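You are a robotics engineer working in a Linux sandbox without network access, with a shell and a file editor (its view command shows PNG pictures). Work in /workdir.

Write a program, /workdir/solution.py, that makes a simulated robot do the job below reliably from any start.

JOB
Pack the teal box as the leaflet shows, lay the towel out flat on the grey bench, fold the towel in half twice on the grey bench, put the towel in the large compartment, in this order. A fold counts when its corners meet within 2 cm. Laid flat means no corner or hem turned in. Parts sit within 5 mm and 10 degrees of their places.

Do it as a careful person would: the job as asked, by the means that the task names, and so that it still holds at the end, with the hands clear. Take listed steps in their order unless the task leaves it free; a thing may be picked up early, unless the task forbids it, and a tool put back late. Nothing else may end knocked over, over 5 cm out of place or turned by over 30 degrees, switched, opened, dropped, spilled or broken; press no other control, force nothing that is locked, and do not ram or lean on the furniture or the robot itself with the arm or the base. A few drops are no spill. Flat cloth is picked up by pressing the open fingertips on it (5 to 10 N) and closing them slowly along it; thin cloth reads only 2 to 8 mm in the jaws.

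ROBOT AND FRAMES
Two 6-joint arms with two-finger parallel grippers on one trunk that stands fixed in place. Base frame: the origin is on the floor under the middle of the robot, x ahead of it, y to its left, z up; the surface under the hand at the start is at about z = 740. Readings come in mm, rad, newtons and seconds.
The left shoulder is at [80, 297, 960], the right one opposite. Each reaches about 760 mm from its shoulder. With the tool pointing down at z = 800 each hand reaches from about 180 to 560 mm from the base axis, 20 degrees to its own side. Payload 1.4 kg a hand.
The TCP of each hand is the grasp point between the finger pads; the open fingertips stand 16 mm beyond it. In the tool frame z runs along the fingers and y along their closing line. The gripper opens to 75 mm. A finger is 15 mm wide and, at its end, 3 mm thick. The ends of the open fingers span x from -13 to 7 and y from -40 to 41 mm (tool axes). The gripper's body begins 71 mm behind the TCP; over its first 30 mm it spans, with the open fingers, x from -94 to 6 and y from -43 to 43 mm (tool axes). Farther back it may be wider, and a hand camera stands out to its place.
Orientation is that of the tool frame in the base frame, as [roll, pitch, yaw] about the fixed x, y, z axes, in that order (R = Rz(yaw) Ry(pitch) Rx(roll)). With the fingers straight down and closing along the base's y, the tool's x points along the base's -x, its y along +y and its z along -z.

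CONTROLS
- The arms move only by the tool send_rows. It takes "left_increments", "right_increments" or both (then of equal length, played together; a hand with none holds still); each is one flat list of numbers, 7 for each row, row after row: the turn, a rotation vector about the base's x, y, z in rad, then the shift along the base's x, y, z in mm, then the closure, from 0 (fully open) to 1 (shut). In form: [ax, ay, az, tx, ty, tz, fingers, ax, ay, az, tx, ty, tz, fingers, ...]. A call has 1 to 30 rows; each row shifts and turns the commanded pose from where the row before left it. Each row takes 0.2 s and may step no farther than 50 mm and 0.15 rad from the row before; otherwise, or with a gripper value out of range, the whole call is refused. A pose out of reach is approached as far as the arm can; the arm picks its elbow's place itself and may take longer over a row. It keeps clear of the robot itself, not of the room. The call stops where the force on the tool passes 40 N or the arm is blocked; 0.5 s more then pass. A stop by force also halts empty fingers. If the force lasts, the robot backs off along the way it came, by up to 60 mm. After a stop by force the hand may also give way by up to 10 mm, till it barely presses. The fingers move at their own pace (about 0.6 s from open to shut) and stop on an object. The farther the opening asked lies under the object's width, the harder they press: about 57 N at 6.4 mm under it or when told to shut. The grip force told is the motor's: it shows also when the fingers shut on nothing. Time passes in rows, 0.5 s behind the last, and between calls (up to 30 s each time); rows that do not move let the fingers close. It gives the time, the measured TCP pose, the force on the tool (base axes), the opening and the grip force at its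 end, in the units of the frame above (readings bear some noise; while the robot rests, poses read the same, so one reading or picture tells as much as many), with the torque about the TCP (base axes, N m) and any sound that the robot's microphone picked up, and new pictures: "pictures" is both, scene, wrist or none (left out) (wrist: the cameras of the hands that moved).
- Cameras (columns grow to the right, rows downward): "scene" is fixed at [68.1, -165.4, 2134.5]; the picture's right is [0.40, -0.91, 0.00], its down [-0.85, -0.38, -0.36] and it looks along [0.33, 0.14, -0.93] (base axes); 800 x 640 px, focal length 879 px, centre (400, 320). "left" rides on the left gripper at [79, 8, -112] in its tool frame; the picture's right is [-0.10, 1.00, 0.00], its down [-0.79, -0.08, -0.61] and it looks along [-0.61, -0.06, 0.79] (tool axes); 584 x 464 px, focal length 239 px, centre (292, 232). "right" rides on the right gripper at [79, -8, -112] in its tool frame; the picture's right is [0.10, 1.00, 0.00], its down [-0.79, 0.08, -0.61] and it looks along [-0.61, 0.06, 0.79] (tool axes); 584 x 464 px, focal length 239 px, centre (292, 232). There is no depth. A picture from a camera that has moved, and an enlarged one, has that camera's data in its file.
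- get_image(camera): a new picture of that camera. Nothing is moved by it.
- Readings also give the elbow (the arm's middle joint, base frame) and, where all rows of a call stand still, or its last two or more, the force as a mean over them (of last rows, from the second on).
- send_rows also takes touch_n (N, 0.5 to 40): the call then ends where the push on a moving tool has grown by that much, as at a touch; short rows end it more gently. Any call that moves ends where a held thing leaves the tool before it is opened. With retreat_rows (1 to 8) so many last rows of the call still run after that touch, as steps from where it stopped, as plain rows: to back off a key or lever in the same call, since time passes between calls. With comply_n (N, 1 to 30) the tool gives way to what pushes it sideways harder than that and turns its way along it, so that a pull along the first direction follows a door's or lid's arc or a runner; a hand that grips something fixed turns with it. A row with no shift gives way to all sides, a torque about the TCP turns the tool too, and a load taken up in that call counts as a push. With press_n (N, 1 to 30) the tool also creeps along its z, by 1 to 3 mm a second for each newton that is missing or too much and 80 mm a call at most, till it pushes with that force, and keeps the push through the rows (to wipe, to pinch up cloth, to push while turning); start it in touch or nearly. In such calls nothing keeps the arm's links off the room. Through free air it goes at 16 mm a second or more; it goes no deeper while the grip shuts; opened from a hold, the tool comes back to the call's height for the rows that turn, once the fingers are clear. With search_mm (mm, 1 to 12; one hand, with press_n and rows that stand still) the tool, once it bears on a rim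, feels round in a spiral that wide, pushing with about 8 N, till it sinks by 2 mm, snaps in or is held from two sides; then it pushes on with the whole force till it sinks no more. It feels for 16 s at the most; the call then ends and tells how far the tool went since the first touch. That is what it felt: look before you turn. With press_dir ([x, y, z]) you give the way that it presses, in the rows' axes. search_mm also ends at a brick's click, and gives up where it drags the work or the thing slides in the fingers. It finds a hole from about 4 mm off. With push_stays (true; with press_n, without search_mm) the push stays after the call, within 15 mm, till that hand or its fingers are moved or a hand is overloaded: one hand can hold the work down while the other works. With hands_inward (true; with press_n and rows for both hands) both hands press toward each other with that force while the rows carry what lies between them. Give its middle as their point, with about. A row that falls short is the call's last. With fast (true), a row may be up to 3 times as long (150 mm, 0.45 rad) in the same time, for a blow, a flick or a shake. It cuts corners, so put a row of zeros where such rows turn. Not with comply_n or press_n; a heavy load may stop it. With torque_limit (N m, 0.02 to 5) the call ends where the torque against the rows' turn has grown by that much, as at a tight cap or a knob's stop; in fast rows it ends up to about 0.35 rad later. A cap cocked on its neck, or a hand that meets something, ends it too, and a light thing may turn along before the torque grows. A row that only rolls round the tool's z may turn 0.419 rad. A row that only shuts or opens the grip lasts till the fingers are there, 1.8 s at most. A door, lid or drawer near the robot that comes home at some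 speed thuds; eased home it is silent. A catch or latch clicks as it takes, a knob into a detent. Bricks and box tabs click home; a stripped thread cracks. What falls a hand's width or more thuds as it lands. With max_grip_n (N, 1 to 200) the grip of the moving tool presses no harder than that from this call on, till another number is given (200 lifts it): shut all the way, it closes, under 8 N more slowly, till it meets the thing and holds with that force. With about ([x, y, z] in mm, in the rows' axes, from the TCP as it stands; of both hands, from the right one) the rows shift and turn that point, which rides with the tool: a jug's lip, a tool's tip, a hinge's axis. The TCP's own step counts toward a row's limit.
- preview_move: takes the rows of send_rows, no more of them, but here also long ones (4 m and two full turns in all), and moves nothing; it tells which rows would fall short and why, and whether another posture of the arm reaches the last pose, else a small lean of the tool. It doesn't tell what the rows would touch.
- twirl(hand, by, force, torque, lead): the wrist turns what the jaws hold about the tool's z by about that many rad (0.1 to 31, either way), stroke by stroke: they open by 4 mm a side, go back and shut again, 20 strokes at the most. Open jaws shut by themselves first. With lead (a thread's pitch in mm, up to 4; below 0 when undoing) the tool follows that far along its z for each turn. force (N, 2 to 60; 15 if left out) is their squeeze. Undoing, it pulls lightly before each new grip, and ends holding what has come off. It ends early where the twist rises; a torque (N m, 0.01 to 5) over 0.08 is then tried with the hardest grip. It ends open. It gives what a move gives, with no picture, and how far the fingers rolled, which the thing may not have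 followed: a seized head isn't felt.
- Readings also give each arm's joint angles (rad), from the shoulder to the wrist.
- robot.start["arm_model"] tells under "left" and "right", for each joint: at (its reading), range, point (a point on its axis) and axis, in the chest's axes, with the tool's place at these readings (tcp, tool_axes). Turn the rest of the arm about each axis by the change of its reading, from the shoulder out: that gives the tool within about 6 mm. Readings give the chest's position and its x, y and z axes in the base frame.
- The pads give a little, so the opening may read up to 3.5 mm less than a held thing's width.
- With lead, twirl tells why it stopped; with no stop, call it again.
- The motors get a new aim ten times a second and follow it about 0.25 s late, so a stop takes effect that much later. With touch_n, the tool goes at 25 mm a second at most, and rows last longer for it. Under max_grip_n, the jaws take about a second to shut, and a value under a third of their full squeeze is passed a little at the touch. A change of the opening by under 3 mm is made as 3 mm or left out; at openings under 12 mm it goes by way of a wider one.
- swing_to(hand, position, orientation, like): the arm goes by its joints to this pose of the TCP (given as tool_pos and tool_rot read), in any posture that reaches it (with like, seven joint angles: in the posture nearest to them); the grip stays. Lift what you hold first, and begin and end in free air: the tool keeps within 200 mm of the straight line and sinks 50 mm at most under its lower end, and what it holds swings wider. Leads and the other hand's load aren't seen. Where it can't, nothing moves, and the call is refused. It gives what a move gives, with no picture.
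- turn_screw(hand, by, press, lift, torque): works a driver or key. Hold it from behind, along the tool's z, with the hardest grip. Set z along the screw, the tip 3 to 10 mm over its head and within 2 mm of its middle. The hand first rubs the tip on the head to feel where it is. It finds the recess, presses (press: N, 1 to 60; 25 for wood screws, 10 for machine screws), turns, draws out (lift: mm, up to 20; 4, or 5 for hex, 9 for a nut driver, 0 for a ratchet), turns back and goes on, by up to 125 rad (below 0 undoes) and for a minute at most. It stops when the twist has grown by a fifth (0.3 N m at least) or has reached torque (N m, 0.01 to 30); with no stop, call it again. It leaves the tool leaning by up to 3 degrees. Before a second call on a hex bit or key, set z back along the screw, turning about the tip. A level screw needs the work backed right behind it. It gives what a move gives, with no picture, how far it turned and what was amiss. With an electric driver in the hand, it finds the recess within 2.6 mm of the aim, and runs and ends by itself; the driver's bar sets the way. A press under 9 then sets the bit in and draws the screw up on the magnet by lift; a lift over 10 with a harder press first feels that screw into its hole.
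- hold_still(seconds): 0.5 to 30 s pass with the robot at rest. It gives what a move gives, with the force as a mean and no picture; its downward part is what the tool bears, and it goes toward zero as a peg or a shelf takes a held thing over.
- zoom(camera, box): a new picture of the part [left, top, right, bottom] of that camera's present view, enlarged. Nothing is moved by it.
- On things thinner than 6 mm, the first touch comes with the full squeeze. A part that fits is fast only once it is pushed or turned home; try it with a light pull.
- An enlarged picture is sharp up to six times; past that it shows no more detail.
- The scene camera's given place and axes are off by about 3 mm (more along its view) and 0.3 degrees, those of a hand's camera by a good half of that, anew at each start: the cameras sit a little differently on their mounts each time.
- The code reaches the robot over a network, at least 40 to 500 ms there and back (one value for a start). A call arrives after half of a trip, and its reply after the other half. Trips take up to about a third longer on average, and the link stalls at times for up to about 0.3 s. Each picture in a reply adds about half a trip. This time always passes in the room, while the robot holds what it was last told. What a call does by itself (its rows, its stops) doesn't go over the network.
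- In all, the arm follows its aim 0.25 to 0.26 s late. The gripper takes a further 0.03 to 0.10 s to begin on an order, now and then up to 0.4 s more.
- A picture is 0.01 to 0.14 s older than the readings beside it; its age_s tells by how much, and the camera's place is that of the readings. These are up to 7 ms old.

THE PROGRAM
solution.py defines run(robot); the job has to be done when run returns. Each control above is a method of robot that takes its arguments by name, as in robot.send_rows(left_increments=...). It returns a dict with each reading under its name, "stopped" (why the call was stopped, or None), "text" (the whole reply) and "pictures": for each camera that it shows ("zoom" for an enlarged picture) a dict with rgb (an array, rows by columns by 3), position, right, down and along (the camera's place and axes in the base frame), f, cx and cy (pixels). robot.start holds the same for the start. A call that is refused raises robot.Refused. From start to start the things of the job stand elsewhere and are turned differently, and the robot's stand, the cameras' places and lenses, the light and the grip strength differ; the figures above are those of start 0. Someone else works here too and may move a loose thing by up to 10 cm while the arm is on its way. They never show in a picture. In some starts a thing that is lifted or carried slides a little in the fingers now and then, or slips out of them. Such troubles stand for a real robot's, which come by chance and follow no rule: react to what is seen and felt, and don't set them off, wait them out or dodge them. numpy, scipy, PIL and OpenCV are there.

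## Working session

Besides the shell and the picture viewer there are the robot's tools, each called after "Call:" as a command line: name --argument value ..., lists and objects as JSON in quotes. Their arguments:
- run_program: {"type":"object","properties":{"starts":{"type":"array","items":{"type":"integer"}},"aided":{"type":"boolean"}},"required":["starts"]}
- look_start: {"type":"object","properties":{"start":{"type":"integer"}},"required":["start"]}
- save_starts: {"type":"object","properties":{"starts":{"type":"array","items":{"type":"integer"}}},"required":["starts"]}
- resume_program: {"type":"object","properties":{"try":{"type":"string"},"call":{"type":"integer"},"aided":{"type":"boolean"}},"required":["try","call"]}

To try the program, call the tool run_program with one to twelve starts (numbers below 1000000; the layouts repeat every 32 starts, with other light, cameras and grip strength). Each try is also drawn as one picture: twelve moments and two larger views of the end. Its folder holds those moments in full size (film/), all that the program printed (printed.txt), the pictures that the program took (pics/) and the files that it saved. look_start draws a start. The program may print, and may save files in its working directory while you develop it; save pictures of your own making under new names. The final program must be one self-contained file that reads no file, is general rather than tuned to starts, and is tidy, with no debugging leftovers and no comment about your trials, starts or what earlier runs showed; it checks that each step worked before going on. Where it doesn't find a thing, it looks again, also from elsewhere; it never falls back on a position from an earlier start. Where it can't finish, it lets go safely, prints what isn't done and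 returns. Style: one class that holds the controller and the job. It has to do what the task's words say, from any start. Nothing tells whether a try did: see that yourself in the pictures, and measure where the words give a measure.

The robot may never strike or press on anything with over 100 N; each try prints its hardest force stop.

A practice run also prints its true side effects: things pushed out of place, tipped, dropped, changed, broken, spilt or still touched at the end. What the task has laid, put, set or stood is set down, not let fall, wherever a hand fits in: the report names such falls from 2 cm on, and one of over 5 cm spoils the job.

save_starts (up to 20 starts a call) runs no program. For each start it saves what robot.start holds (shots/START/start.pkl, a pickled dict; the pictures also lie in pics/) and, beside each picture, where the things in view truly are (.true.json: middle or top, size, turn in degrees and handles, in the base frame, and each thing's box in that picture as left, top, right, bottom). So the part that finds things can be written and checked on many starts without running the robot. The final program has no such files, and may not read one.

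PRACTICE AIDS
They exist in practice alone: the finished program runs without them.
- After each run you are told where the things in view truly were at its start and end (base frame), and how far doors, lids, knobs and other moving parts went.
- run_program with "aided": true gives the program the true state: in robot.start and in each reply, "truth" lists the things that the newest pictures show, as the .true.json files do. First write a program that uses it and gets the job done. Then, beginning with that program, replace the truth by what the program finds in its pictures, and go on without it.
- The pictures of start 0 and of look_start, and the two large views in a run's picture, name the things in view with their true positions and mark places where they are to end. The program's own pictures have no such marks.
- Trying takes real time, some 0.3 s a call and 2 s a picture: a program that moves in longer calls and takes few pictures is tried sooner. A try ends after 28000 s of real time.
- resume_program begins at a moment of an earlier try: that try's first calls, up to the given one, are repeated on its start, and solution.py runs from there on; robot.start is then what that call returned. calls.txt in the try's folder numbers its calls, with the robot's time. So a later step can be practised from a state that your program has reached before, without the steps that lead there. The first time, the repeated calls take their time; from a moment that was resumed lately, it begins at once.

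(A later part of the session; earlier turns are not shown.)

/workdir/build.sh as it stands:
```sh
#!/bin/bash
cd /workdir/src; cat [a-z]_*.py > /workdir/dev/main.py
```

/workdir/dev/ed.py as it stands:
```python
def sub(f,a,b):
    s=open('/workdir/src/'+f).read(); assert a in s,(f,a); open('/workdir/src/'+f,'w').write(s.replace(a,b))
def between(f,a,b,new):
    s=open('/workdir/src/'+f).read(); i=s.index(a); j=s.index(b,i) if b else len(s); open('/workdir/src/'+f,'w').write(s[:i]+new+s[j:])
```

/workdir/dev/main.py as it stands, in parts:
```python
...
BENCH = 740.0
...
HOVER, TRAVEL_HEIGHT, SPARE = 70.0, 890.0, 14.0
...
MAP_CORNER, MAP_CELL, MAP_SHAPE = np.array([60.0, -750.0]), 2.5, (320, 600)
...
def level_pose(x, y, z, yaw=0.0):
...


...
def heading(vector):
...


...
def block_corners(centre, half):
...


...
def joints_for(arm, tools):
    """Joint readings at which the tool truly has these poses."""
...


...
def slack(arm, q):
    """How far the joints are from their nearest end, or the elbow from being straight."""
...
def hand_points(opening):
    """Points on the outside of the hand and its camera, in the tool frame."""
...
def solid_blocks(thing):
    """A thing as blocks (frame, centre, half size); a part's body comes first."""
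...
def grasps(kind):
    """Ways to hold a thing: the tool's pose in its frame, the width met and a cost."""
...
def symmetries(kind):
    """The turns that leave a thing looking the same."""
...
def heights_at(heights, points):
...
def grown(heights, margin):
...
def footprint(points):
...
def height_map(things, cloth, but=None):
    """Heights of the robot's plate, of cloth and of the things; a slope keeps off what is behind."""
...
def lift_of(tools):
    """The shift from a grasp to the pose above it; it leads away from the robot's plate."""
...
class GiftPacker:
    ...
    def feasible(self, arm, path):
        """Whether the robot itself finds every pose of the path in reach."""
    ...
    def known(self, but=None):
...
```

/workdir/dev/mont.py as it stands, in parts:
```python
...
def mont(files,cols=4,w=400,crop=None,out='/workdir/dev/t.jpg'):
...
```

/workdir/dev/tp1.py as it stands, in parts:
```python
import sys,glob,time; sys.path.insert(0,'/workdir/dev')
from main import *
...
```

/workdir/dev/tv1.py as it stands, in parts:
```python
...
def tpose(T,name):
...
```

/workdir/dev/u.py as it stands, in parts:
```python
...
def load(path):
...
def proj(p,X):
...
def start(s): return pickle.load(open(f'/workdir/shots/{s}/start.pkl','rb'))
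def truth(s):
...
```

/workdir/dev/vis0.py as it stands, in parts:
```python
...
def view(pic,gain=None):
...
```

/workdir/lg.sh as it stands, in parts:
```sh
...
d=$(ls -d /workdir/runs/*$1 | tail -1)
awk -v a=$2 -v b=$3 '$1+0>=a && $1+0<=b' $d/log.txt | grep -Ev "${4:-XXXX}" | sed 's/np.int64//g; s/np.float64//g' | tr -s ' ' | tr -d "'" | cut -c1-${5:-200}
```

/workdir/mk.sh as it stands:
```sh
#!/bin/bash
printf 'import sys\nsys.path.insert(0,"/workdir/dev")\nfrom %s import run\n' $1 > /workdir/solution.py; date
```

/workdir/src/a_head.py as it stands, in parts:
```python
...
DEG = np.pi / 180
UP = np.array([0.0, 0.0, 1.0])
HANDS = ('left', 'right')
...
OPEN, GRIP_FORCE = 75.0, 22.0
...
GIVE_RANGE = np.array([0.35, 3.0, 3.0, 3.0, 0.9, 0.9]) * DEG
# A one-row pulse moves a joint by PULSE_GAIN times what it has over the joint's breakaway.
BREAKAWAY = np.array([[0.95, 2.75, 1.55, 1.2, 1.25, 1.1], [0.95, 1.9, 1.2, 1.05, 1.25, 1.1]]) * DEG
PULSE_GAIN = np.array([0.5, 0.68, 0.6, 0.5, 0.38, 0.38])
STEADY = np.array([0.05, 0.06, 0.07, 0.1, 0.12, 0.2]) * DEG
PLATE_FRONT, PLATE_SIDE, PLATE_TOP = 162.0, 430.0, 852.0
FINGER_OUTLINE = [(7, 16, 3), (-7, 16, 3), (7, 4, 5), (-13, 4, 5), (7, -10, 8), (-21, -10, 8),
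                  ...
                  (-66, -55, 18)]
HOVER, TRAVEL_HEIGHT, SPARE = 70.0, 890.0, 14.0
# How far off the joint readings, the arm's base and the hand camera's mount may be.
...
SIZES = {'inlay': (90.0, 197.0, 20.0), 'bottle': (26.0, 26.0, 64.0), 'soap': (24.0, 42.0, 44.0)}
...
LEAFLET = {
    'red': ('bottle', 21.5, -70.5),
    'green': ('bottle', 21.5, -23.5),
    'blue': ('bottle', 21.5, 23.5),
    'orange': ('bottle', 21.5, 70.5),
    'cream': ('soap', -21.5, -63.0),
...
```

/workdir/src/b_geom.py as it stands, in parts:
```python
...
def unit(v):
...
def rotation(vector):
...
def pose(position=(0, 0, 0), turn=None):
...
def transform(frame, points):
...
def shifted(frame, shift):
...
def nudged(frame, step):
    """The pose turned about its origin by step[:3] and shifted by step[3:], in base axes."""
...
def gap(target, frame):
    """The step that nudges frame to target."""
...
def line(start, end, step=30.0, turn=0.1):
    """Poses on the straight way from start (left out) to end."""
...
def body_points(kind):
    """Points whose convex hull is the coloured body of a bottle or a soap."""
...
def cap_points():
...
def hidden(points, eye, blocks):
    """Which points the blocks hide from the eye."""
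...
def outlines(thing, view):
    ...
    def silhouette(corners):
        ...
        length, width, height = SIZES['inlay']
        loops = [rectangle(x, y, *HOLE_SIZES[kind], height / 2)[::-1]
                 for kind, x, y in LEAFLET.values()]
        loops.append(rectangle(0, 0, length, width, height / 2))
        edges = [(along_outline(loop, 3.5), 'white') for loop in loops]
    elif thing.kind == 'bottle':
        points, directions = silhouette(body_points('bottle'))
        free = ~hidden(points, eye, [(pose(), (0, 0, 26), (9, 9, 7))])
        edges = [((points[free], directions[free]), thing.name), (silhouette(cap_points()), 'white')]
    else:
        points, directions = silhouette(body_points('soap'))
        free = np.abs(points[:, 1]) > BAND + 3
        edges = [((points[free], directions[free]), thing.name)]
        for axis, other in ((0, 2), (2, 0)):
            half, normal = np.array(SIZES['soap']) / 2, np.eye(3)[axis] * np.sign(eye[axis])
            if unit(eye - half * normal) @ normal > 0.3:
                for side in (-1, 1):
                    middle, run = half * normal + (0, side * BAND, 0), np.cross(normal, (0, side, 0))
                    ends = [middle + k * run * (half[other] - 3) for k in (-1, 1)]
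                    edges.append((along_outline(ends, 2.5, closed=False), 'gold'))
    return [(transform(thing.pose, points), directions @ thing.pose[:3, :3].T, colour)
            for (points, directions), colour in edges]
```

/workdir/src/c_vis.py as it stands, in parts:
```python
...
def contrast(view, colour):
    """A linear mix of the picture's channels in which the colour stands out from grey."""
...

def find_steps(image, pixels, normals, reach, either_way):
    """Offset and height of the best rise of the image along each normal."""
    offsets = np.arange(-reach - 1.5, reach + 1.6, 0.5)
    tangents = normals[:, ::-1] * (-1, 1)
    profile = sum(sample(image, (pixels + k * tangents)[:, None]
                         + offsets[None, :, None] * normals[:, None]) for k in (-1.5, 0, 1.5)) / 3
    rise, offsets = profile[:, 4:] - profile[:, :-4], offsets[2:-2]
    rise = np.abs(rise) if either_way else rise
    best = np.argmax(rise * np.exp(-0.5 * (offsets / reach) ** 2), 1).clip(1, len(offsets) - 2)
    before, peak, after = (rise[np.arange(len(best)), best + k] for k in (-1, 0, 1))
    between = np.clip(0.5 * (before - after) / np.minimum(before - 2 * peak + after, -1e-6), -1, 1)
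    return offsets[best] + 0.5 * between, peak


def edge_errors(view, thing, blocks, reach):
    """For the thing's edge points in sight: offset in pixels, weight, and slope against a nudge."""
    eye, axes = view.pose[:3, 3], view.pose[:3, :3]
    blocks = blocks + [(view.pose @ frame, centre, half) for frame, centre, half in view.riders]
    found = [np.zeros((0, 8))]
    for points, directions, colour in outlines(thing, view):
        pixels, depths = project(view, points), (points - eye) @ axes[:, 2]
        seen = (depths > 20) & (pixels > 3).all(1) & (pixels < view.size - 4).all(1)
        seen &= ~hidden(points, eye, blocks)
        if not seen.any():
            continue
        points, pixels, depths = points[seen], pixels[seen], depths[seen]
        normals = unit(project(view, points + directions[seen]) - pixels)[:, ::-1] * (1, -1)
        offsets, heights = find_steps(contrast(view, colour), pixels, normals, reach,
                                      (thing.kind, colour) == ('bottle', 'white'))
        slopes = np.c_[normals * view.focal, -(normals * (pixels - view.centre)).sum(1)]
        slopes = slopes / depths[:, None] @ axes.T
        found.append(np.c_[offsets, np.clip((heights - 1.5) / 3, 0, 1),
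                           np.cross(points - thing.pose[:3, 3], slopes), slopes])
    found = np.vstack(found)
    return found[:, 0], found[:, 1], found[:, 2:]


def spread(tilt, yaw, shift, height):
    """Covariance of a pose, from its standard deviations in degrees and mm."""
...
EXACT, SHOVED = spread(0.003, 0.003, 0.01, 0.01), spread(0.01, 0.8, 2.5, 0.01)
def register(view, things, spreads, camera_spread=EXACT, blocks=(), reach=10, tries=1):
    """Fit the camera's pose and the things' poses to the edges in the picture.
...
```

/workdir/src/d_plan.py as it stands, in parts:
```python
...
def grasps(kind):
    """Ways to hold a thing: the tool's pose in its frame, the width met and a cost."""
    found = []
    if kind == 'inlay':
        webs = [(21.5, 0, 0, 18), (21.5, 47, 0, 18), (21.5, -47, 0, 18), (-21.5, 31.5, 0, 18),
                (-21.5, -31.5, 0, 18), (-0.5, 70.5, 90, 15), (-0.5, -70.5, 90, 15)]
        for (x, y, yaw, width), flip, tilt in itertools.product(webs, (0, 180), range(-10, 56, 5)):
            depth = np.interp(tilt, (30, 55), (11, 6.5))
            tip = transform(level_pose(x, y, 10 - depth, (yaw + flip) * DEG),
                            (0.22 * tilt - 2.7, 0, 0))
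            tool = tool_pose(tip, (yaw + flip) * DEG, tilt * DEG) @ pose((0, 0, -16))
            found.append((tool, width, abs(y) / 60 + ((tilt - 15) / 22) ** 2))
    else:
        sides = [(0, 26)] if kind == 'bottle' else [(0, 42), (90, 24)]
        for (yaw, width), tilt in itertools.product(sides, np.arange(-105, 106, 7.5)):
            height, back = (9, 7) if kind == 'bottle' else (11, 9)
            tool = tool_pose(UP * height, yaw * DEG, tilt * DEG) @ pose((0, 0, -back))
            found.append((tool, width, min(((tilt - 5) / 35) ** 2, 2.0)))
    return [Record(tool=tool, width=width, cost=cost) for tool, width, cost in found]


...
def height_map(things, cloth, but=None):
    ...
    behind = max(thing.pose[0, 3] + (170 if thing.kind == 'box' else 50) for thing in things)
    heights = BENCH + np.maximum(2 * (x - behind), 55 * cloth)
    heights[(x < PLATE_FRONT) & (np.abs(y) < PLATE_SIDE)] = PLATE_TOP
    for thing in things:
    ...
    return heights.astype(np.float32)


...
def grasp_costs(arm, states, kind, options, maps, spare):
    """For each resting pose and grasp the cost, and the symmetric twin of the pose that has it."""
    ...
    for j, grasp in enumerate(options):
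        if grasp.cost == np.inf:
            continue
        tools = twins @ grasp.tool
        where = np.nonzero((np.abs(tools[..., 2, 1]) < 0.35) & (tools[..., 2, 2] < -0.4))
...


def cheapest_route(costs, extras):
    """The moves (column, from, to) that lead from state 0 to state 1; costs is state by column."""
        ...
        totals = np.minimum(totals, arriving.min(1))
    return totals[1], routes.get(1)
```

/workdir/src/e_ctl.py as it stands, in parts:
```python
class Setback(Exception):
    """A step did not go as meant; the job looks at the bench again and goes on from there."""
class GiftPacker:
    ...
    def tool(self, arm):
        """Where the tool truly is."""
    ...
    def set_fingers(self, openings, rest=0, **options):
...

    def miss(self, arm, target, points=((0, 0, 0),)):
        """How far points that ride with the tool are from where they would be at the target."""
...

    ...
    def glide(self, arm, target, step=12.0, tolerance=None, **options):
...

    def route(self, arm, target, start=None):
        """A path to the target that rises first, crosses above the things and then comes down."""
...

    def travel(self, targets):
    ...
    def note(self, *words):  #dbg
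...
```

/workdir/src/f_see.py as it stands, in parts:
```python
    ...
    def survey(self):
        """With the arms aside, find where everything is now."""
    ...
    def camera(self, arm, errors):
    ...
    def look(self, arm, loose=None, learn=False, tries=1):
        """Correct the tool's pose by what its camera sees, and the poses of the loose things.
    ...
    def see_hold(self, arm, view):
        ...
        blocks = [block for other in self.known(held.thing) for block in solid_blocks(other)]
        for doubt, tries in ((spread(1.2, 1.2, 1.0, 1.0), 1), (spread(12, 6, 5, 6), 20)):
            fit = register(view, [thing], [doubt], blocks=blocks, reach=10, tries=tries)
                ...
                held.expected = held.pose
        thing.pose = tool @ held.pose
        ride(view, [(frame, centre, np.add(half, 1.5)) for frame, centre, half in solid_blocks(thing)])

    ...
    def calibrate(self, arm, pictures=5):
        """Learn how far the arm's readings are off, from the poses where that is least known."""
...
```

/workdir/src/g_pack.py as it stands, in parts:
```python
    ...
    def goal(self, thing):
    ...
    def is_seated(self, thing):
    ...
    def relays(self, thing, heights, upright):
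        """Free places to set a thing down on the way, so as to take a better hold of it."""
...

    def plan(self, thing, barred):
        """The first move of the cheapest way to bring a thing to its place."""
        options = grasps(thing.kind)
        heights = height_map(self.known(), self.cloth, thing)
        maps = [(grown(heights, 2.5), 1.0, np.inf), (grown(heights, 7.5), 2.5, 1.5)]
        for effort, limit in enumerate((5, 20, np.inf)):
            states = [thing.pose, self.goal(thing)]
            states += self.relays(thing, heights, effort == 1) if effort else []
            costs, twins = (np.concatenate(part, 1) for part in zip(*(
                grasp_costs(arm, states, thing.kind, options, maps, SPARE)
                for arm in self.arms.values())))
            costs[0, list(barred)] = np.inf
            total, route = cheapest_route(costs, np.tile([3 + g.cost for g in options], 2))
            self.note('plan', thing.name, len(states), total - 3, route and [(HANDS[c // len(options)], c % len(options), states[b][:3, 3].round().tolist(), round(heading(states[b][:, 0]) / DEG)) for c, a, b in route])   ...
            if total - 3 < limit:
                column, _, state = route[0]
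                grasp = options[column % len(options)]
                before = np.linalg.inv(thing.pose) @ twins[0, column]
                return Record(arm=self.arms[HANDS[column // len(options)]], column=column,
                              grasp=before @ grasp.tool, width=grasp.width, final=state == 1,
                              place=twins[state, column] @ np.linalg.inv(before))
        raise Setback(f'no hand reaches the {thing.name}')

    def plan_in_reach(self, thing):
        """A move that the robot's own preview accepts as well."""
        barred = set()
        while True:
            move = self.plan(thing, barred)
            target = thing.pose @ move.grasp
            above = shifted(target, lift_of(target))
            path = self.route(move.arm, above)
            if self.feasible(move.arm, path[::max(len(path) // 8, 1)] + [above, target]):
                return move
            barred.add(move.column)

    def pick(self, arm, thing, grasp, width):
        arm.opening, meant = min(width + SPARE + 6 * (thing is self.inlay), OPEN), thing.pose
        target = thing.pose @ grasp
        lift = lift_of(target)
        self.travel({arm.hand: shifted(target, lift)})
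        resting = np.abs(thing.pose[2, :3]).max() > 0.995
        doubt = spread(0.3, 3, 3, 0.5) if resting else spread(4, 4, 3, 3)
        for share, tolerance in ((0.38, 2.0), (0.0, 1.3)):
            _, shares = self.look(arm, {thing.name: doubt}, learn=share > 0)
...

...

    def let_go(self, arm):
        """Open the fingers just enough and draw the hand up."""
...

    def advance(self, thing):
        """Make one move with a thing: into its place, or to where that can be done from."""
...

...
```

```bash
cd /workdir; cat > /tmp/p1.py <<'E'
import sys; sys.path.insert(0,'/workdir/dev')
from ed import *
between('a_head.py',"# A one-row pulse","STEADY =","")
sub('a_head.py',"70.0, 890.0, 14.0","70.0, 885.0, 14.0")
between('e_ctl.py',"    def miss(self","    def route(",'''    def glide(self, arm, target, step=12.0):
        self.move({arm.hand: line(self.tool(arm), target, step)})

    def approach(self, arm, target, tolerance, point=(0, 0, 0), back=12 * UP, tries=4):
        """Come down until a point that rides with the tool is right over its place.

        Friction makes the tool miss alike each time, so it comes again, aiming off by that much.
        Returns this offset.
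        """
        offset = np.zeros(3)
        for attempt in range(tries):
            if attempt:
                self.move({arm.hand: line(self.tool(arm), shifted(target, offset + back), 8)}, 0)
            self.glide(arm, shifted(target, offset), 6)
            error = transform(target, point) - transform(self.tool(arm), point)
            self.note('approach', error)  #dbg
            offset = offset + 0.6 * error
            if np.linalg.norm(error * (1, 1, 0.4)) < tolerance:
                break
        return offset

''')
between('b_geom.py',"        edges = [((points[free], directions[free]), thing.name), (silhouette(cap","    else:\n        points, directions = silhouette(body_points('soap'))",
'''        edges = [((points[free], directions[free]), thing.name)]
        points, directions = silhouette(cap_points())
        beyond = points + 40 * unit(points - eye)
        neck = hidden(beyond, eye, [(pose(), (0, 0, -7), (10.5, 10.5, 25))]) & (eye[2] > 20)
        edges.append(((points[neck], -directions[neck]), thing.name))
''')
sub('c_vis.py',"def find_steps(image, pixels, normals, reach, either_way):","def find_steps(image, pixels, normals, reach):")
sub('c_vis.py',"    rise = np.abs(rise) if either_way else rise\n","")
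between('c_vis.py',"        offsets, heights = find_steps(","        slopes = np.c_[normals * view.focal","        offsets, heights = find_steps(contrast(view, colour), pixels, normals, reach)\n")
between('f_see.py',"        for doubt, tries in ((spread(1.2","        thing.pose = tool @ held.pose",'''        steady = spread(1.2, 1.2, 1.0, 1.0)
        fit = register(view, [thing], [steady], blocks=blocks)
        self.note('hold', fit.counts[0], fit.shares[0], gap(np.linalg.inv(tool) @ fit.poses[0], held.expected) / np.r_[DEG, DEG, DEG, 1, 1, 1], arm.width)  #dbg
        if fit.shares[0] < 0.8:
            swivel = np.r_[tool[:3, 1], np.cross(tool[:3, 1], thing.pose[:3, 3] - tool[:3, 3])]
            loose = steady + np.outer(swivel, swivel) * (9 * DEG) ** 2 + spread(0, 0, 1.5, 7)
            slid = register(view, [thing], [loose], blocks=blocks, tries=14)
            self.note('slid?', slid.counts[0], slid.shares[0], gap(np.linalg.inv(tool) @ slid.poses[0], held.expected) / np.r_[DEG, DEG, DEG, 1, 1, 1], slid.score, fit.score)  #dbg
            if slid.shares[0] > max(fit.shares[0] + 0.18, 0.55) and slid.score > fit.score + 12:
                fit, held.expected = slid, np.linalg.inv(tool) @ slid.poses[0]
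        if fit.shares[0] > 0.4:
            held.pose = np.linalg.inv(tool) @ fit.poses[0]
''')
between('g_pack.py',"        for share, tolerance in ((0.38","    def let_go(",'''        for share in (0.38, 0.0):
            _, shares = self.look(arm, {thing.name: doubt}, learn=share > 0)
            if shares.get(thing.name, 0) < 0.5 or np.linalg.norm(gap(thing.pose, meant)[3:]) > 9:
                raise Setback(f'the {thing.name} is not where it was')
            target = shifted(thing.pose @ grasp, share * lift)
            self.approach(arm, target, 4.0 if share else 2.5, back=0.2 * lift)
        self.set_fingers({arm.hand: 0}, 3, max_grip_n=GRIP_FORCE)
        self.note('grip', arm.width, self.reply[arm.hand + '_gripper_force'])  #dbg
        if not -5 < arm.width - width < 4:
            raise Setback(f'the fingers did not get hold of the {thing.name}')
        # The pads centre the thing between them and turn it square to them.
        error = gap(np.linalg.inv(self.tool(arm)) @ thing.pose @ grasp, pose())
        seat = nudged(pose(), error * (0, 1, 0, 1, 0, 1)) @ np.linalg.inv(grasp)
        arm.held = Record(thing=thing, pose=seat, expected=seat, width=arm.width, home=thing.pose)
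        self.look(arm)
        arm.held.expected = arm.held.pose
        self.glide(arm, shifted(self.tool(arm), lift), 10)

    def carry_to(self, arm, frame, step=5.0):
        """Bring the held thing to a pose; returns how far it stays off."""
        self.glide(arm, frame @ np.linalg.inv(arm.held.pose), step)
        return (self.tool(arm) @ arm.held.pose)[:3, 3] - frame[:3, 3]

    def insert(self, arm, thing, turn):
        """Lower the held thing into its place, guided by the hand camera."""
        loose = {'box': SHOVED, 'inlay': SHOVED}
        half = np.array(SIZES[thing.kind]) / 2

        def at(height, shift=0.0, lean=0.0):
            tilt = rotation(np.array([3.5, -8, 0]) * lean * DEG)
            return self.goal(thing) @ pose((shift, shift, height) - half, tilt) @ pose(half) @ turn

        if thing is self.inlay:
            # It goes in by one lowered corner, which the box's walls then guide.
            high, low, foot = (54, 3, 1), (38, 3, 1), -half
            stages = [(27, 3, 1), (26, -1.5, 1), (25, -1.5, 0.7), (23, -1, 0.35), (17, -0.5), (9,)]
        else:
            high, low, foot, stages = (40,), (24,), -half * UP, [(13,)]
        for _ in range(5):
            for _ in range(4):
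                if 'box' not in self.look(arm, loose)[1]:
                    raise Setback('the box is not where it was')
                if np.linalg.norm(gap(thing.pose, at(*high))[3:] * (1, 1, 0.5)) < 6:
                    break
                self.carry_to(arm, at(*high), 10)
            offset = self.approach(arm, at(*low) @ np.linalg.inv(arm.held.pose), 1.3,
                                   transform(arm.held.pose @ np.linalg.inv(turn), foot))
            for stage in stages:
                off = self.carry_to(arm, shifted(at(*stage), offset), 4) + offset
                self.note('stage', stage, off, self.reply[arm.hand + '_ft_force'])  #dbg
            if off[2] < 5:
                off = self.carry_to(arm, at(0), 4)
                self.note('stage', 0, off, self.reply[arm.hand + '_ft_force'])  #dbg
                self.look(arm, loose)
                if np.linalg.norm(gap(thing.pose, at(0))[3:]) < 7 and thing.pose[2, 2] ** 2 > 0.98:
                    return
            self.note('not in', gap(thing.pose, self.goal(thing)))  #dbg
            rise = at(*high)[2, 3] - (self.tool(arm) @ arm.held.pose)[2, 3]
            self.glide(arm, shifted(self.tool(arm), UP * rise), 6)
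        raise Setback(f'the {thing.name} does not go into its place')

    def set_down(self, arm, frame):
        self.travel({arm.hand: shifted(frame @ np.linalg.inv(arm.held.pose), UP * HOVER)})
        for height, step in ((16, 10), (0, 4)):
            self.look(arm)
            off = self.carry_to(arm, shifted(frame, UP * height), step)
        if off[2] > 1:
            self.carry_to(arm, shifted(frame, -2 * UP))

''')
between('g_pack.py',"    def advance(",None,'''    def put_back(self, arm):
        """Free a hand; what it still holds goes back to where it came from."""
        for _ in range(2):
            with contextlib.suppress(Setback):
                if arm.held and abs(arm.width - arm.held.width) < 6:
                    self.set_down(arm, arm.held.home)
                break
        with contextlib.suppress(Setback):
            self.let_go(arm)

    def advance(self, thing):
        """Make one move with a thing: into its place, or to where that can be done from."""
        move = self.plan_in_reach(thing)
        arm, turn = move.arm, np.linalg.inv(self.goal(thing)) @ move.place
        self.pick(arm, thing, move.grasp, move.width)
        if not move.final:
            self.set_down(arm, move.place)
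            self.let_go(arm)
            return
        self.travel({arm.hand: shifted(move.place @ np.linalg.inv(arm.held.pose), UP * HOVER)})
        self.insert(arm, thing, turn)
        self.let_go(arm)
        thing.pose = self.goal(thing) @ turn
        _, shares = self.look(arm, {'box': SHOVED, 'inlay': SHOVED, thing.name: spread(1.5, 2, 0.7, 4)})
        thing.seated = shares.get(thing.name, 0) > 0.45 and self.is_seated(thing)

    def pack(self):
        self.survey()
        for arm in self.arms.values():
            self.calibrate(arm)
        for name in ('inlay', *LEAFLET):
            thing = self.things[name]
            for _ in range(8):
                try:
                    self.survey()
                    if thing.pose is None:
                        raise Setback(f'the {name} is not in sight')
                    self.advance(thing)
                except Setback as setback:
                    print(setback)
                    self.note('SETBACK', setback)  #dbg
                    for arm in self.arms.values():
                        self.put_back(arm)
                if thing.seated:
                    break
            else:
                raise Setback(f'the {name} is not in its place')
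        self.survey()
''')
E
python /tmp/p1.py && ./build.sh && python -c "
import sys; sys.path.insert(0,'dev'); import main" && cat dev/tv3.py && cat dev/tp1.py
```

```text
import sys,glob,time; sys.path.insert(0,'/workdir/dev')
import main
from main import *
from u import load,truth
from tv1 import tpose
for dark in (0,0.1,0.2):
  main.DARK=dark; E={n:[] for n in LEAFLET}
  for s in range(32):
    f=sorted(glob.glob(f'/workdir/runs/010_start{s}/pics/*scene.png'))
    p=load(f[-1] if f else f'/workdir/shots/{s}/pics/000_scene.png'); T=truth(s); v=make_view(p); e={}
    for n,(k,x,y) in LEAFLET.items():
        try: c,yaw=tpose(T,n)
        except IndexError: continue
        t=new_thing(n,k,level_pose(*c,np.radians(yaw-90)))
        r=register(v,[t],[spread(.01,3,5,.01)],reach=7,tries=5)
        if r.shares[0]>.75: e[n]=np.r_[r.poses[0][:2,3]-c[:2],(np.degrees(heading(r.poses[0][:,0]))-yaw)%180-90,r.shares[0]]
    if len(e)>3:
        m=np.median(list(e.values()),0)*[1,1,0,0]
        for n in e: E[n].append(e[n]-m)
  print(dark)
  for n in E: a=np.array(E[n]); print('  ',n,len(a),np.sqrt((a**2).mean(0)),np.median(np.abs(a),0))
import sys,glob,time; sys.path.insert(0,'/workdir/dev')
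from main import *
from u import load,truth,start
from tv1 import tpose
class R: pass
for s in map(int,sys.argv[1:]):
    r=R(); r.start=start(s); j=GiftPacker(r); T=truth(s); logs=[]
    j.note=lambda *a: logs.append(a)
    for n,t in j.things.items():
        try: c,yaw=tpose(T,'teal' if n=='box' else 'foam' if n=='inlay' else n)
        except IndexError: print('  missing',n); continue
        t.pose=level_pose(*c,np.radians(yaw+90))
    if j.box.pose is None: continue
    j.box.pose[2,3]=BENCH
    j.cloth=footprint(np.array(T['towel']['corners'])) if 'towel' in T else j.cloth
    j.ground|=footprint(np.vstack([transform(f,block_corners(c,h)) for t in j.known() for f,c,h in solid_blocks(t)]))
    out=[]; t0=time.time()
    for n in ('inlay',*LEAFLET):
        t=j.things[n]
        if t.pose is None: continue
        try:
            m=j.plan(t,set()); l=logs[-1]; tl=(t.pose@m.grasp)
            if l[3]>2.2 or len(l[4])>1: out.append(f"{n}:{l[3]:.1f}/t{np.degrees(np.arccos(-tl[2,2])):.0f}"+(str(l[4]) if len(l[4])>1 or l[4][0][0]!='left' else ''))
        except Setback as e: out.append(n+':FAIL')
        t.pose=j.goal(t); t.seated=True
    print(s,round(time.time()-t0,1),*out)
```

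```bash
cd /workdir; sed -i 's/for dark in (0,0.1,0.2)/for dark in (0,)/' dev/tv3.py; python dev/tv3.py 2>&1 | tail -9; python dev/tp1.py 16 30 31; python - <<'E'
import sys; sys.path.insert(0,'dev')
from u import *
for s in (16,30,31):
    print(s,{k.split()[0]:(t.get('centre'),t.get('yaw')) for k,t in truth(s).items() if 'centre' in t})
from mont import mont
mont([f'shots/{s}/pics/000_scene.png' for s in (16,30,31)],3,560,(200,150,650,510))
E
```

```text
0
   red 29 [0.38 0.48 0.34 0.97] [0.26 0.25 0.19 0.99]
   green 29 [0.64 0.45 0.33 0.97] [0.26 0.3  0.22 0.98]
   blue 30 [0.71 0.45 0.29 0.97] [0.21 0.23 0.13 0.99]
   orange 32 [0.49 0.72 0.22 0.98] [0.22 0.33 0.13 1.  ]
   cream 26 [0.51 0.62 1.01 0.96] [0.17 0.35 0.83 0.98]
   pink 31 [0.41 0.44 0.86 0.99] [0.18 0.27 0.55 1.  ]
   purple 29 [0.34 0.36 1.03 0.97] [0.26 0.18 0.83 0.99]
16 1.1 pink:FAIL
30 1.0 orange:2.8/t23 cream:FAIL
31 0.8 green:FAIL
16 {'foam': ([631.0, 28.0, 750.0], -88.0), 'orange': ([486.0, 87.0, 772.0], 87.0), 'blue': ([530.0, 31.0, 772.0], -94.0), 'green': ([541.0, 84.0, 772.0], 175.0), 'red': ([488.0, 136.0, 772.0], -115.0), 'purple': ([408.0, 114.0, 762.0], 108.0), 'pink': ([716.0, -67.0, 762.0], -93.0), 'cream': ([338.0, 99.0, 762.0], -53.0), 'towel': ([481.0, -121.0, 763.0], None), 'teal': ([490.0, 280.0, 758.0], -90.0), 'white': ([360.0, 521.0, 741.0], None)}
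30 {'foam': ([498.0, 170.0, 750.0], -88.0), 'orange': ([176.0, 182.0, 772.0], -73.0), 'blue': ([398.0, 187.0, 772.0], -164.0), 'green': ([369.0, 237.0, 772.0], 70.0), 'red': ([312.0, 273.0, 772.0], -176.0), 'purple': ([304.0, 175.0, 762.0], -91.0), 'pink': ([237.0, 261.0, 762.0], 90.0), 'cream': ([174.0, 242.0, 762.0], -158.0), 'towel': ([290.0, -27.0, 762.0], None), 'yellow': ([397.0, -390.0, 762.0], None), 'teal': ([340.0, 430.0, 758.0], -90.0), 'gift': ([682.0, 336.0, 873.0], -97.0)}
31 {'foam': ([512.0, 97.0, 750.0], -73.0), 'orange': ([204.0, 123.0, 772.0], -151.0), 'blue': ([384.0, 117.0, 772.0], -94.0), 'green': ([172.0, 244.0, 772.0], -52.0), 'red': ([308.0, 190.0, 772.0], -85.0), 'purple': ([244.0, 192.0, 762.0], 132.0), 'pink': ([345.0, 605.0, 748.0], 0.0), 'cream': ([326.0, 123.0, 762.0], 93.0), 'towel': ([333.0, -61.0, 762.0], None), 'yellow': ([397.0, -440.0, 762.0], None), 'teal': ([340.0, 380.0, 758.0], -90.0), 'gift': ([705.0, 126.0, 873.0], -91.0)}
```

View /workdir/dev/t.jpg

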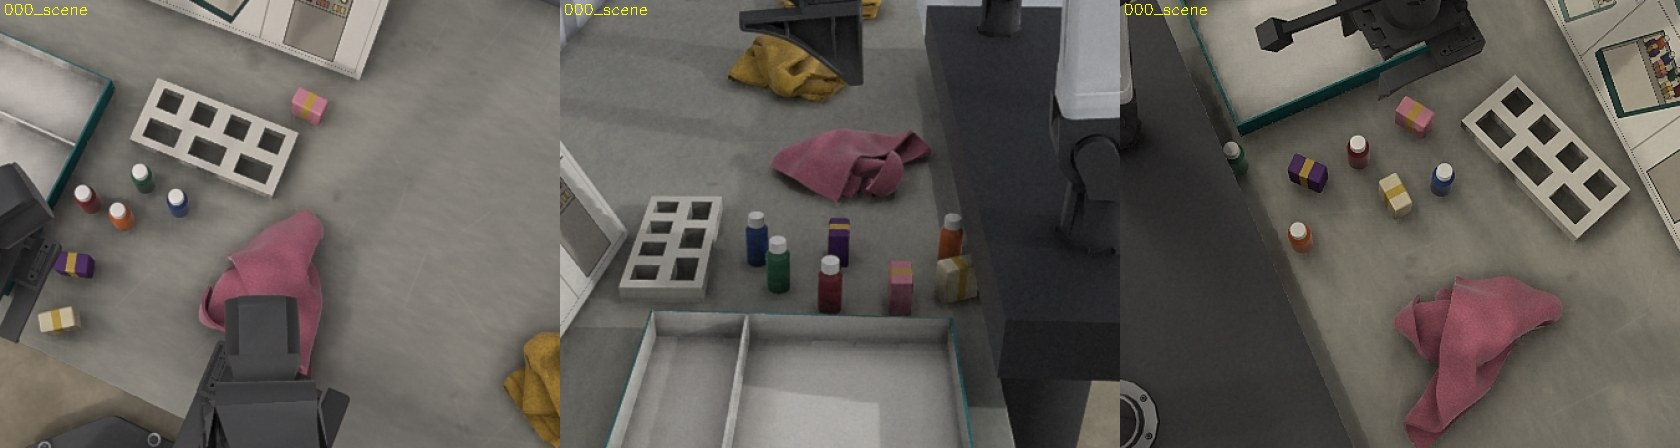

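```bash
cd /workdir; cat > dev/tp2.py <<'E'
import sys; sys.path.insert(0,'/workdir/dev')
from main import *
from u import load,truth,start
from tv1 import tpose
class R: pass
for s,name in ((31,'green'),(30,'cream'),(16,'pink')):
    r=R(); r.start=start(s); j=GiftPacker(r); T=truth(s)
    for n,t in j.things.items():
        try: c,yaw=tpose(T,'teal' if n=='box' else 'foam' if n=='inlay' else n)
        except IndexError: continue
        t.pose=level_pose(*c,np.radians(yaw+90))
    j.box.pose[2,3]=BENCH; th=j.things[name]
    for n in ('inlay',*LEAFLET):
        if n==name: break
        j.things[n].pose=j.goal(j.things[n])
    H=grown(height_map(j.known(),j.cloth,th),2.5)
    print(s,name); res=[]
    for arm in j.arms.values():
      for g in grasps(th.kind):
        for S in symmetries(th.kind):
          for skew in ((0,) if th.kind=='bottle' else (0,-12,12,-24,24)):
            tl=nudged(th.pose,np.r_[0,0,skew*DEG,0,0,0])@S@g.tool
            if tl[2,2]>-.4 or abs(tl[2,1])>.35: continue
            q=joints_for(arm,tl); q2=joints_for(arm,shifted(tl,lift_of(tl))); P=transform(tl,hand_points(g.width+SPARE)); cl=P[:,2]-heights_at(H,P)
            res.append((min(slack(arm,q),slack(arm,q2))/DEG,cl.min(),arm.hand,round(heading(-tl[:,0])/DEG),round(np.degrees(np.arcsin(tl[2,0]))),skew,g.width,np.degrees(q).round(),hand_points(g.width+SPARE)[cl.argmin()]))
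    for r_ in sorted([r_ for r_ in res if r_[1]>-3],key=lambda r:-r[0])[:6]: print('  A',*r_)
    for r_ in sorted([r_ for r_ in res if r_[0]>2],key=lambda r:-r[1])[:4]: print('  B',*r_)
print(np.degrees(arm.limits),arm.lengths,arm.reach)
E
python dev/tp2.py
```

```text
31 green
  B 5.975856393272773 -69.9139558368505 left -7 -15 0 26 [ 27. -22. 169.  19.  95.  19.] [  7. -20.   4.]
  B 6.495615136873611 -69.9139558368505 left 8 -15 0 26 [ 27. -21. 169.  20.  99.  34.] [ 7. 20.  4.]
  B 4.772957254054625 -70.92537947903986 left -7 53 0 26 [ 15.  52. 114.  66.  83.   5.] [  7. -20.  16.]
  B 6.621965121939697 -70.92537947903986 left 8 53 0 26 [  7.  51. 117.  63.  78.   9.] [  7. -20.  16.]
30 cream
  A 30.054591639943148 24.426785900258892 left -2 15 -24 24 [ 17.  16. 145.  34.  86.  14.] [ -7. -19.  16.]
  A 27.599936525550937 17.049342636624033 left -2 22 -24 24 [ 16.  24. 139.  40.  85.  13.] [-45.  19. -40.]
  A 23.76020029958263 25.146202624842886 left -2 7 -24 24 [ 18.   8. 151.  28.  88.  16.] [ -7. -19.  16.]
  A 17.53986796230184 26.0 left -2 0 -24 24 [ 21.  -1. 157.  23.  90.  19.] [  7. -19.  16.]
  A -3.819718634205488 25.146202624842886 right -2 7 -24 24 [72. 84. 14. 84. 83. 73.] [ -7. -19.  16.]
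  A -3.819718634205488 26.0 right -2 0 -24 24 [74. 83. 14. 83. 90. 76.] [  7. -19.  16.]
  B 17.53986796230184 26.0 left -2 0 -24 24 [ 21.  -1. 157.  23.  90.  19.] [  7. -19.  16.]
  B 23.76020029958263 25.146202624842886 left -2 7 -24 24 [ 18.   8. 151.  28.  88.  16.] [ -7. -19.  16.]
  B 30.054591639943148 24.426785900258892 left -2 15 -24 24 [ 17.  16. 145.  34.  86.  14.] [ -7. -19.  16.]
  B 27.599936525550937 17.049342636624033 left -2 22 -24 24 [ 16.  24. 139.  40.  85.  13.] [-45.  19. -40.]
16 pink
  A 9.66748812819852 3.0314342177716753 right 21 -60 24 42 [19. 73. 55. -8. 88. -1.] [ 101.  -22. -106.]
  A 8.985518086447913 3.0314342177716753 right 9 -60 12 42 [ 22.  74.  53.  -6. 101.   7.] [ 101.  -22. -106.]
  A 6.153815105483556 3.0314342177716753 right -3 -60 0 42 [ 25.  77.  45.   1. 114.  15.] [ 101.  -22. -106.]
  A 2.1695401486345123 22.87887696658811 right 21 -53 24 42 [19. 78. 38. 12. 89. -1.] [ 101.  -22. -106.]
  A 0.6453173868642543 22.87887696658811 right 9 -53 12 42 [ 22.  80.  34.  14. 100.   8.] [ 101.  -22. -106.]
  A -3.819718634205488 15.0 left -3 0 0 42 [28. 85. 14. 81. 90. 25.] [-94.  40. -71.]
  B 2.1695401486345123 22.87887696658811 right 21 -53 24 42 [19. 78. 38. 12. 89. -1.] [ 101.  -22. -106.]
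  B 6.153815105483556 3.0314342177716753 right -3 -60 0 42 [ 25.  77.  45.   1. 114.  15.] [ 101.  -22. -106.]
  B 8.985518086447913 3.0314342177716753 right 9 -60 12 42 [ 22.  74.  53.  -6. 101.   7.] [ 101.  -22. -106.]
  B 9.66748812819852 3.0314342177716753 right 21 -60 24 42 [19. 73. 55. -8. 88. -1.] [ 101.  -22. -106.]
[[-148.  173.]
 [ -88.  118.]
 [   2.  175.]
 [ -88.   88.]
 [   2.  178.]
 [-118.  118.]] [ 20.04 264.01 252.26  74.01] [ 43.96   0.02 166.29]
```

```bash
cd /workdir; python - <<'E'
import sys; sys.path.insert(0,'dev')
from u import *
import glob
for s in range(32):
    p=load(f'shots/{s}/pics/000_scene.png'); print(s,p['position'].round(),p['along'].round(2),round(p['f']),end=' | ' if s%2==0 else '\n')
p=load(glob.glob('runs/010_start30/pics/002_scene.png')[0]); im=p['rgb'][:,:,::-1].copy(); K=3
im=cv2.resize(np.uint8(255*(im/255.)**.6),None,fx=K,fy=K,interpolation=cv2.INTER_CUBIC)
for z,c in ((852,(0,255,255)),(800,(0,255,0)),(740,(0,0,255))):
    P=proj(p,[(162,-430,z),(162,430,z),(60,430,z)])*K
    for a,b in zip(P,P[1:]):
        for t in np.linspace(0,1,40): cv2.circle(im,tuple(np.int32(a+(b-a)*t)),1,c,-1)
cv2.imwrite('dev/t.jpg',im[150*K:560*K,420*K:760*K])
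E
```

```text
0 [  68. -165. 2134.] [ 0.33  0.14 -0.93] 879 | 1 [ 395.  749. 1459.] [ 0.08 -0.71 -0.7 ] 634
2 [ 217.  139. 1842.] [ 0.18  0.   -0.98] 681 | 3 [  93. -171. 2105.] [ 0.35  0.22 -0.91] 879
4 [ 300.  -94. 1825.] [ 0.2   0.18 -0.96] 677 | 5 [  58.  112. 2180.] [ 0.22 -0.01 -0.97] 879
6 [ 117.  -63. 1851.] [ 0.28  0.16 -0.95] 656 | 7 [ -42. -192. 2120.] [ 0.37  0.13 -0.92] 879
8 [ 260.  -61. 1838.] [ 0.17  0.01 -0.99] 721 | 9 [ 279.  882. 1488.] [ 0.13 -0.68 -0.72] 624
10 [ 225.  646. 1606.] [ 0.22 -0.52 -0.82] 609 | 11 [ -76. -185. 2098.] [ 0.39  0.14 -0.91] 879
12 [ 243. -120. 1851.] [ 0.26  0.11 -0.96] 727 | 13 [ 317. -104. 1834.] [ 0.11  0.25 -0.96] 673
14 [ -74. -243. 2137.] [ 0.38  0.31 -0.87] 879 | 15 [ 141.  -67. 1834.] [ 0.26  0.09 -0.96] 685
16 [ 331. -156. 1838.] [ 0.2   0.09 -0.97] 707 | 17 [ 171.  220. 1816.] [ 0.25 -0.14 -0.96] 813
18 [ 288.  123. 1879.] [ 0.12  0.01 -0.99] 630 | 19 [ 203. -190. 1817.] [ 0.25  0.29 -0.92] 697
20 [ -46. -269. 2105.] [ 0.37  0.2  -0.91] 879 | 21 [ 331.  701. 1476.] [ 0.11 -0.7  -0.71] 637
22 [ 148. -149. 1790.] [ 0.34  0.17 -0.93] 748 | 23 [  33. -281. 2092.] [ 0.38  0.28 -0.88] 879
24 [ 249. -132. 1809.] [ 0.28  0.25 -0.93] 770 | 25 [ 173.  104. 1847.] [ 0.19  0.   -0.98] 752
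26 [  60. -306. 2113.] [ 0.35  0.24 -0.91] 879 | 27 [   2. -111. 2126.] [ 0.36  0.07 -0.93] 879
28 [ 173.   68. 1844.] [ 0.31  0.03 -0.95] 618 | 29 [ -18. -418. 2110.] [ 0.34  0.26 -0.9 ] 879
30 [ 300.  976. 1286.] [ 0.03 -0.86 -0.51] 664 | 31 [ 165. -146. 1820.] [ 0.11  0.24 -0.96] 754
```

View /workdir/dev/t.jpg

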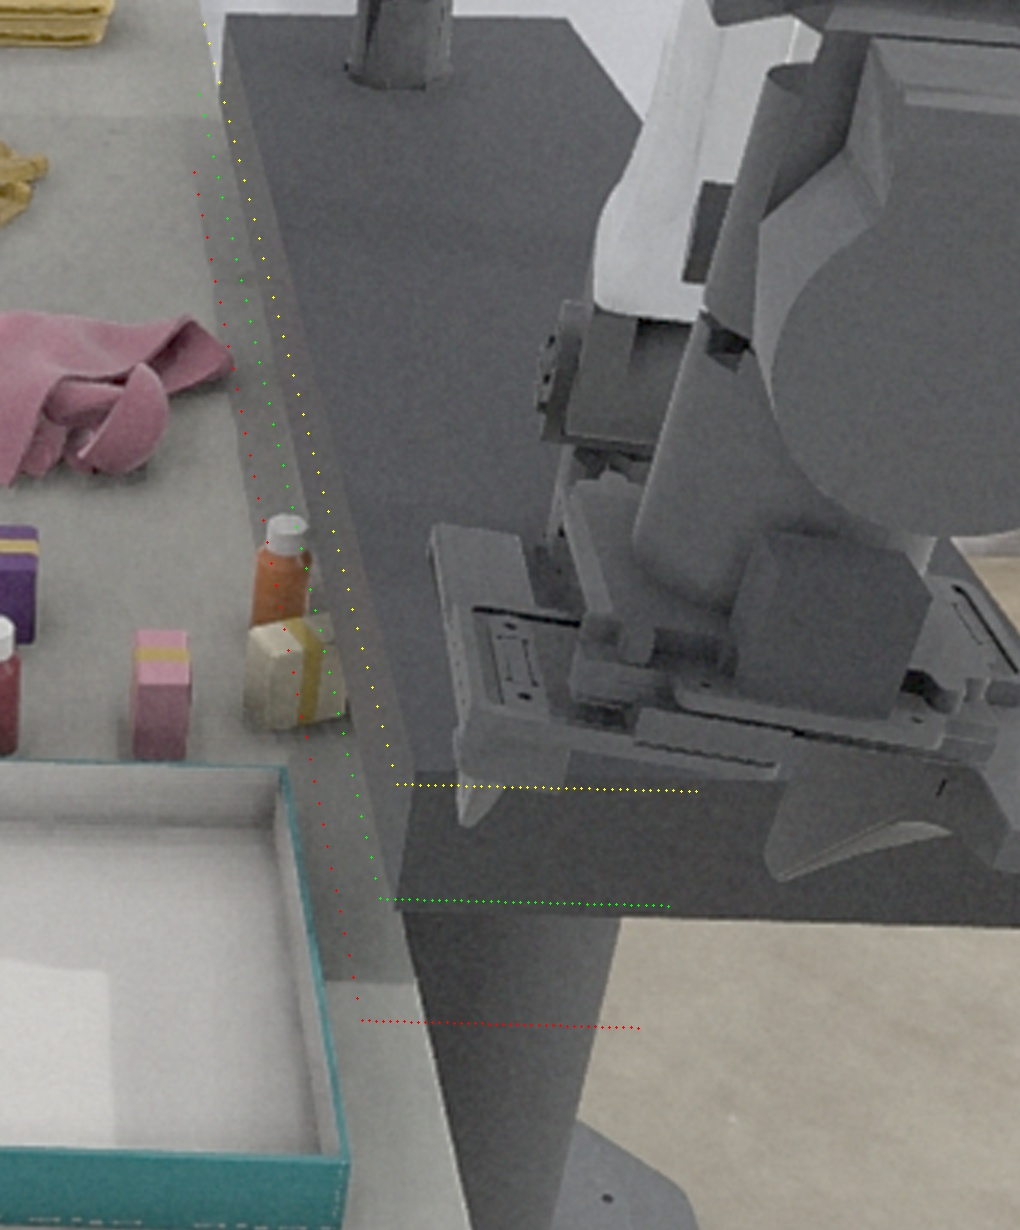

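```bash
cd /workdir; cat > /tmp/p2.py <<'E'
import sys; sys.path.insert(0,'/workdir/dev')
from ed import *
sub('a_head.py',"162.0, 430.0, 852.0","157.0, 432.0, 856.0")
between('g_pack.py',"    def plan(self","    def pick(",'''    def plan(self, thing, barred):
        """The first move of the cheapest way to bring a thing to its place.

        The first states are the thing's pose and, as the closing fingers turn a soap square to
        them, poses a little askew from it. The goal follows, then places to regrasp from.
        """
        options = grasps(thing.kind)
        heights = height_map(self.known(), self.cloth, thing)
        maps = [(grown(heights, 2.5), 1.0, np.inf), (grown(heights, 7.5), 2.5, 1.5)]
        skews = np.array([0, 12, -12, 24, -24] if thing.kind == 'soap' else [0]) * DEG
        for effort, limit in enumerate((5, 20, np.inf)):
            states = [nudged(thing.pose, np.r_[UP * skew, 0, 0, 0]) for skew in skews]
            states += [self.goal(thing)] + (self.relays(thing, heights, effort == 1) if effort else [])
            costs, twins = (np.concatenate(part, 1) for part in zip(*(
                grasp_costs(arm, states, thing.kind, options, maps, SPARE)
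                for arm in self.arms.values())))
            costs[:len(skews)] += 5 * np.abs(skews)[:, None]
            for state, column in barred:
                costs[state, column] = np.inf
            total, route = cheapest_route(costs, np.tile([3 + g.cost for g in options], 2), len(skews))
            self.note('plan', thing.name, len(states), total - 3, route and [(HANDS[c // len(options)], int(c % len(options)), int(a), states[b][:3, 3].round().tolist(), round(heading(states[b][:, 0]) / DEG)) for c, a, b in route])  #dbg
            if total - 3 < limit:
                column, source, state = route[0]
                grasp = options[column % len(options)]
                before = np.linalg.inv(states[source]) @ twins[source, column]
                return Record(arm=self.arms[HANDS[column // len(options)]], key=(source, column),
                              skew=np.r_[UP * skews[source], 0, 0, 0], grasp=before @ grasp.tool,
                              width=grasp.width, final=state == len(skews),
                              place=twins[state, column] @ np.linalg.inv(before))
        raise Setback(f'no hand reaches the {thing.name}')

    def plan_in_reach(self, thing):
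        """A move that the robot's own preview accepts as well."""
        barred = set()
        while True:
            move = self.plan(thing, barred)
            target = nudged(thing.pose, move.skew) @ move.grasp
            above = shifted(target, lift_of(target))
            path = self.route(move.arm, above)
            if self.feasible(move.arm, path[::max(len(path) // 8, 1)] + [above, target]):
                return move
            barred.add(move.key)

''')
between('g_pack.py',"    def pick(","        lift = lift_of",'''    def pick(self, thing, move):
        arm, grasp, width, meant = move.arm, move.grasp, move.width, thing.pose
        arm.opening = min(width + SPARE + 6 * (thing is self.inlay) + 30 * abs(move.skew[2]), OPEN)
        target = nudged(thing.pose, move.skew) @ grasp
''')
sub('g_pack.py',"target = shifted(thing.pose @ grasp, share * lift)","target = shifted(nudged(thing.pose, move.skew) @ grasp, share * lift)")
sub('g_pack.py',"        error = gap(np.linalg.inv(self.tool(arm)) @ thing.pose @ grasp, pose())","        error = gap(np.linalg.inv(self.tool(arm)) @ target, pose())")
sub('g_pack.py',"self.pick(arm, thing, move.grasp, move.width)","self.pick(thing, move)")
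sub('g_pack.py',"        arm.held = Record(thing=thing, pose=seat, expected=seat, width=arm.width, home=thing.pose)","        arm.held = Record(thing=thing, pose=seat, expected=seat, width=arm.width,\n                          home=self.tool(arm) @ seat)")
between('d_plan.py',"def cheapest_route","    for _ in range(4)",'''def cheapest_route(costs, extras, goal):
    """The moves (column, from, to) to the goal from any state before it; costs is state by column."""
    totals, routes = np.full(len(costs), np.inf), {state: [] for state in range(goal)}
    totals[:goal] = 0
''')
sub('d_plan.py',"    return totals[1], routes.get(1)","    return totals[goal], routes.get(goal)")
sub('d_plan.py',"np.arange(-105, 106, 7.5)):","range(-105, 106, 5)):")
sub('d_plan.py',"        if grasp.cost == np.inf:\n            continue\n","")
E
python /tmp/p2.py && ./build.sh && python dev/tp1.py 16 30 31 2 4 13 27
```

```text
16 1.5 pink:FAIL
30 0.8 cream:6.8/t0[('left', 64, 4, [252.0, 390.0, 766.0], 165), ('left', 22, 50, [420.0, 367.0, 766.0], 0)]
31 0.6
2 0.6 blue:3.6/t55
4 0.5 blue:3.5/t55
13 0.5 green:2.3/t60
27 0.8 blue:5.3/t55[('right', 32, 0, [550.0, 160.0, 772.0], 0), ('left', 25, 32, [563.0, 354.0, 776.0], 0)]
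```

```bash
cd /workdir; cat > dev/tp3.py <<'E'
import sys; sys.path.insert(0,'/workdir/dev')
from main import *
from u import load,truth,start
from tv1 import tpose
class R: pass
s,name=16,'pink'
r=R(); r.start=start(s); j=GiftPacker(r); T=truth(s)
for n,t in j.things.items():
    c,yaw=tpose(T,'teal' if n=='box' else 'foam' if n=='inlay' else n)
    t.pose=level_pose(*c,np.radians(yaw+90))
j.box.pose[2,3]=BENCH; th=j.things[name]
j.cloth=footprint(np.array(T['towel']['corners']))
j.ground|=footprint(np.vstack([transform(f,block_corners(c,h)) for t in j.known() for f,c,h in solid_blocks(t)]))
for n in ('inlay',*LEAFLET):
    if n==name: break
    j.things[n].pose=j.goal(j.things[n])
H=height_map(j.known(),j.cloth,th); maps = [(grown(H, 2.5), 1.0, np.inf), (grown(H, 7.5), 2.5, 1.5)]
opt=grasps('soap'); st=[nudged(th.pose,np.r_[0,0,k*DEG,0,0,0]) for k in (0,12,-12,24,-24)]
c,_=grasp_costs(j.arms['right'],st,'soap',opt,maps,SPARE); print(np.argwhere(np.isfinite(c)),c[np.isfinite(c)])
rl=j.relays(th,H,True); print(len(rl),sorted({tuple(x[:2,3].round()) for x in rl}))
print(T['towel'])
E
python dev/tp3.py | sed 's/np.float64//g'
```

```text
[] []
477 [((340.0), (125.0)), ((375.0), (90.0)), ((402.0), (240.0)), ((402.0), (320.0)), ((410.0), (55.0)), ((445.0), (55.0)), ((445.0), (125.0)), ((472.0), (240.0)), ((472.0), (320.0)), ((480.0), (20.0)), ((480.0), (55.0)), ((480.0), (90.0)), ((480.0), (125.0)), ((515.0), (20.0)), ((515.0), (55.0)), ((515.0), (90.0)), ((515.0), (125.0)), ((550.0), (-15.0)), ((550.0), (20.0)), ((550.0), (55.0)), ((550.0), (90.0)), ((550.0), (125.0)), ((585.0), (-50.0)), ((585.0), (-15.0)), ((585.0), (20.0)), ((585.0), (55.0)), ((585.0), (90.0)), ((585.0), (125.0)), ((620.0), (-50.0)), ((620.0), (-15.0)), ((620.0), (20.0)), ((620.0), (55.0)), ((620.0),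 (90.0)), ((620.0), (125.0)), ((655.0), (-50.0)), ((655.0), (-15.0)), ((655.0), (20.0)), ((655.0), (55.0)), ((655.0), (90.0)), ((655.0), (125.0)), ((655.0), (160.0)), ((690.0), (-50.0)), ((690.0), (-15.0)), ((690.0), (20.0)), ((690.0), (55.0))]
{'name': 'towel', 'centre': [481.0, -121.0, 763.0], 'corners': [[409.0, -62.0, 771.0], [379.0, -214.0, 743.0], [592.0, -120.0, 750.0], [498.0, -51.0, 743.0]], 'top_z': 803.0, 'own_corners': [[452.0, -49.0, 767.0], [517.0, -110.0, 742.0], [498.0, -51.0, 743.0], [379.0, -214.0, 743.0]], 'lies_open': 0.24, 'box': [259, 172, 352, 275]}
```

```bash
cd /workdir; cat > /tmp/p3.py <<'E'
import sys; sys.path.insert(0,'/workdir/dev')
from ed import *
sub('d_plan.py',"    heights = BENCH + np.maximum(2 * (x - behind), 55 * cloth)\n","    inward = cv2.distanceTransform(np.uint8(cloth), cv2.DIST_L2, 3) * MAP_CELL\n    heights = BENCH + np.maximum(2 * (x - behind), np.clip(inward - 12, 0, 50))\n")
E
python /tmp/p3.py && ./build.sh && python dev/tp1.py 16; ./mk.sh main
```

```text
16 0.8 pink:5.8/t60[('right', 33, 0, [515.0, 125.0, 762.0], 30), ('left', 24, 137, [570.0, 280.0, 766.0], 0)]
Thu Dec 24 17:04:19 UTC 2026
```

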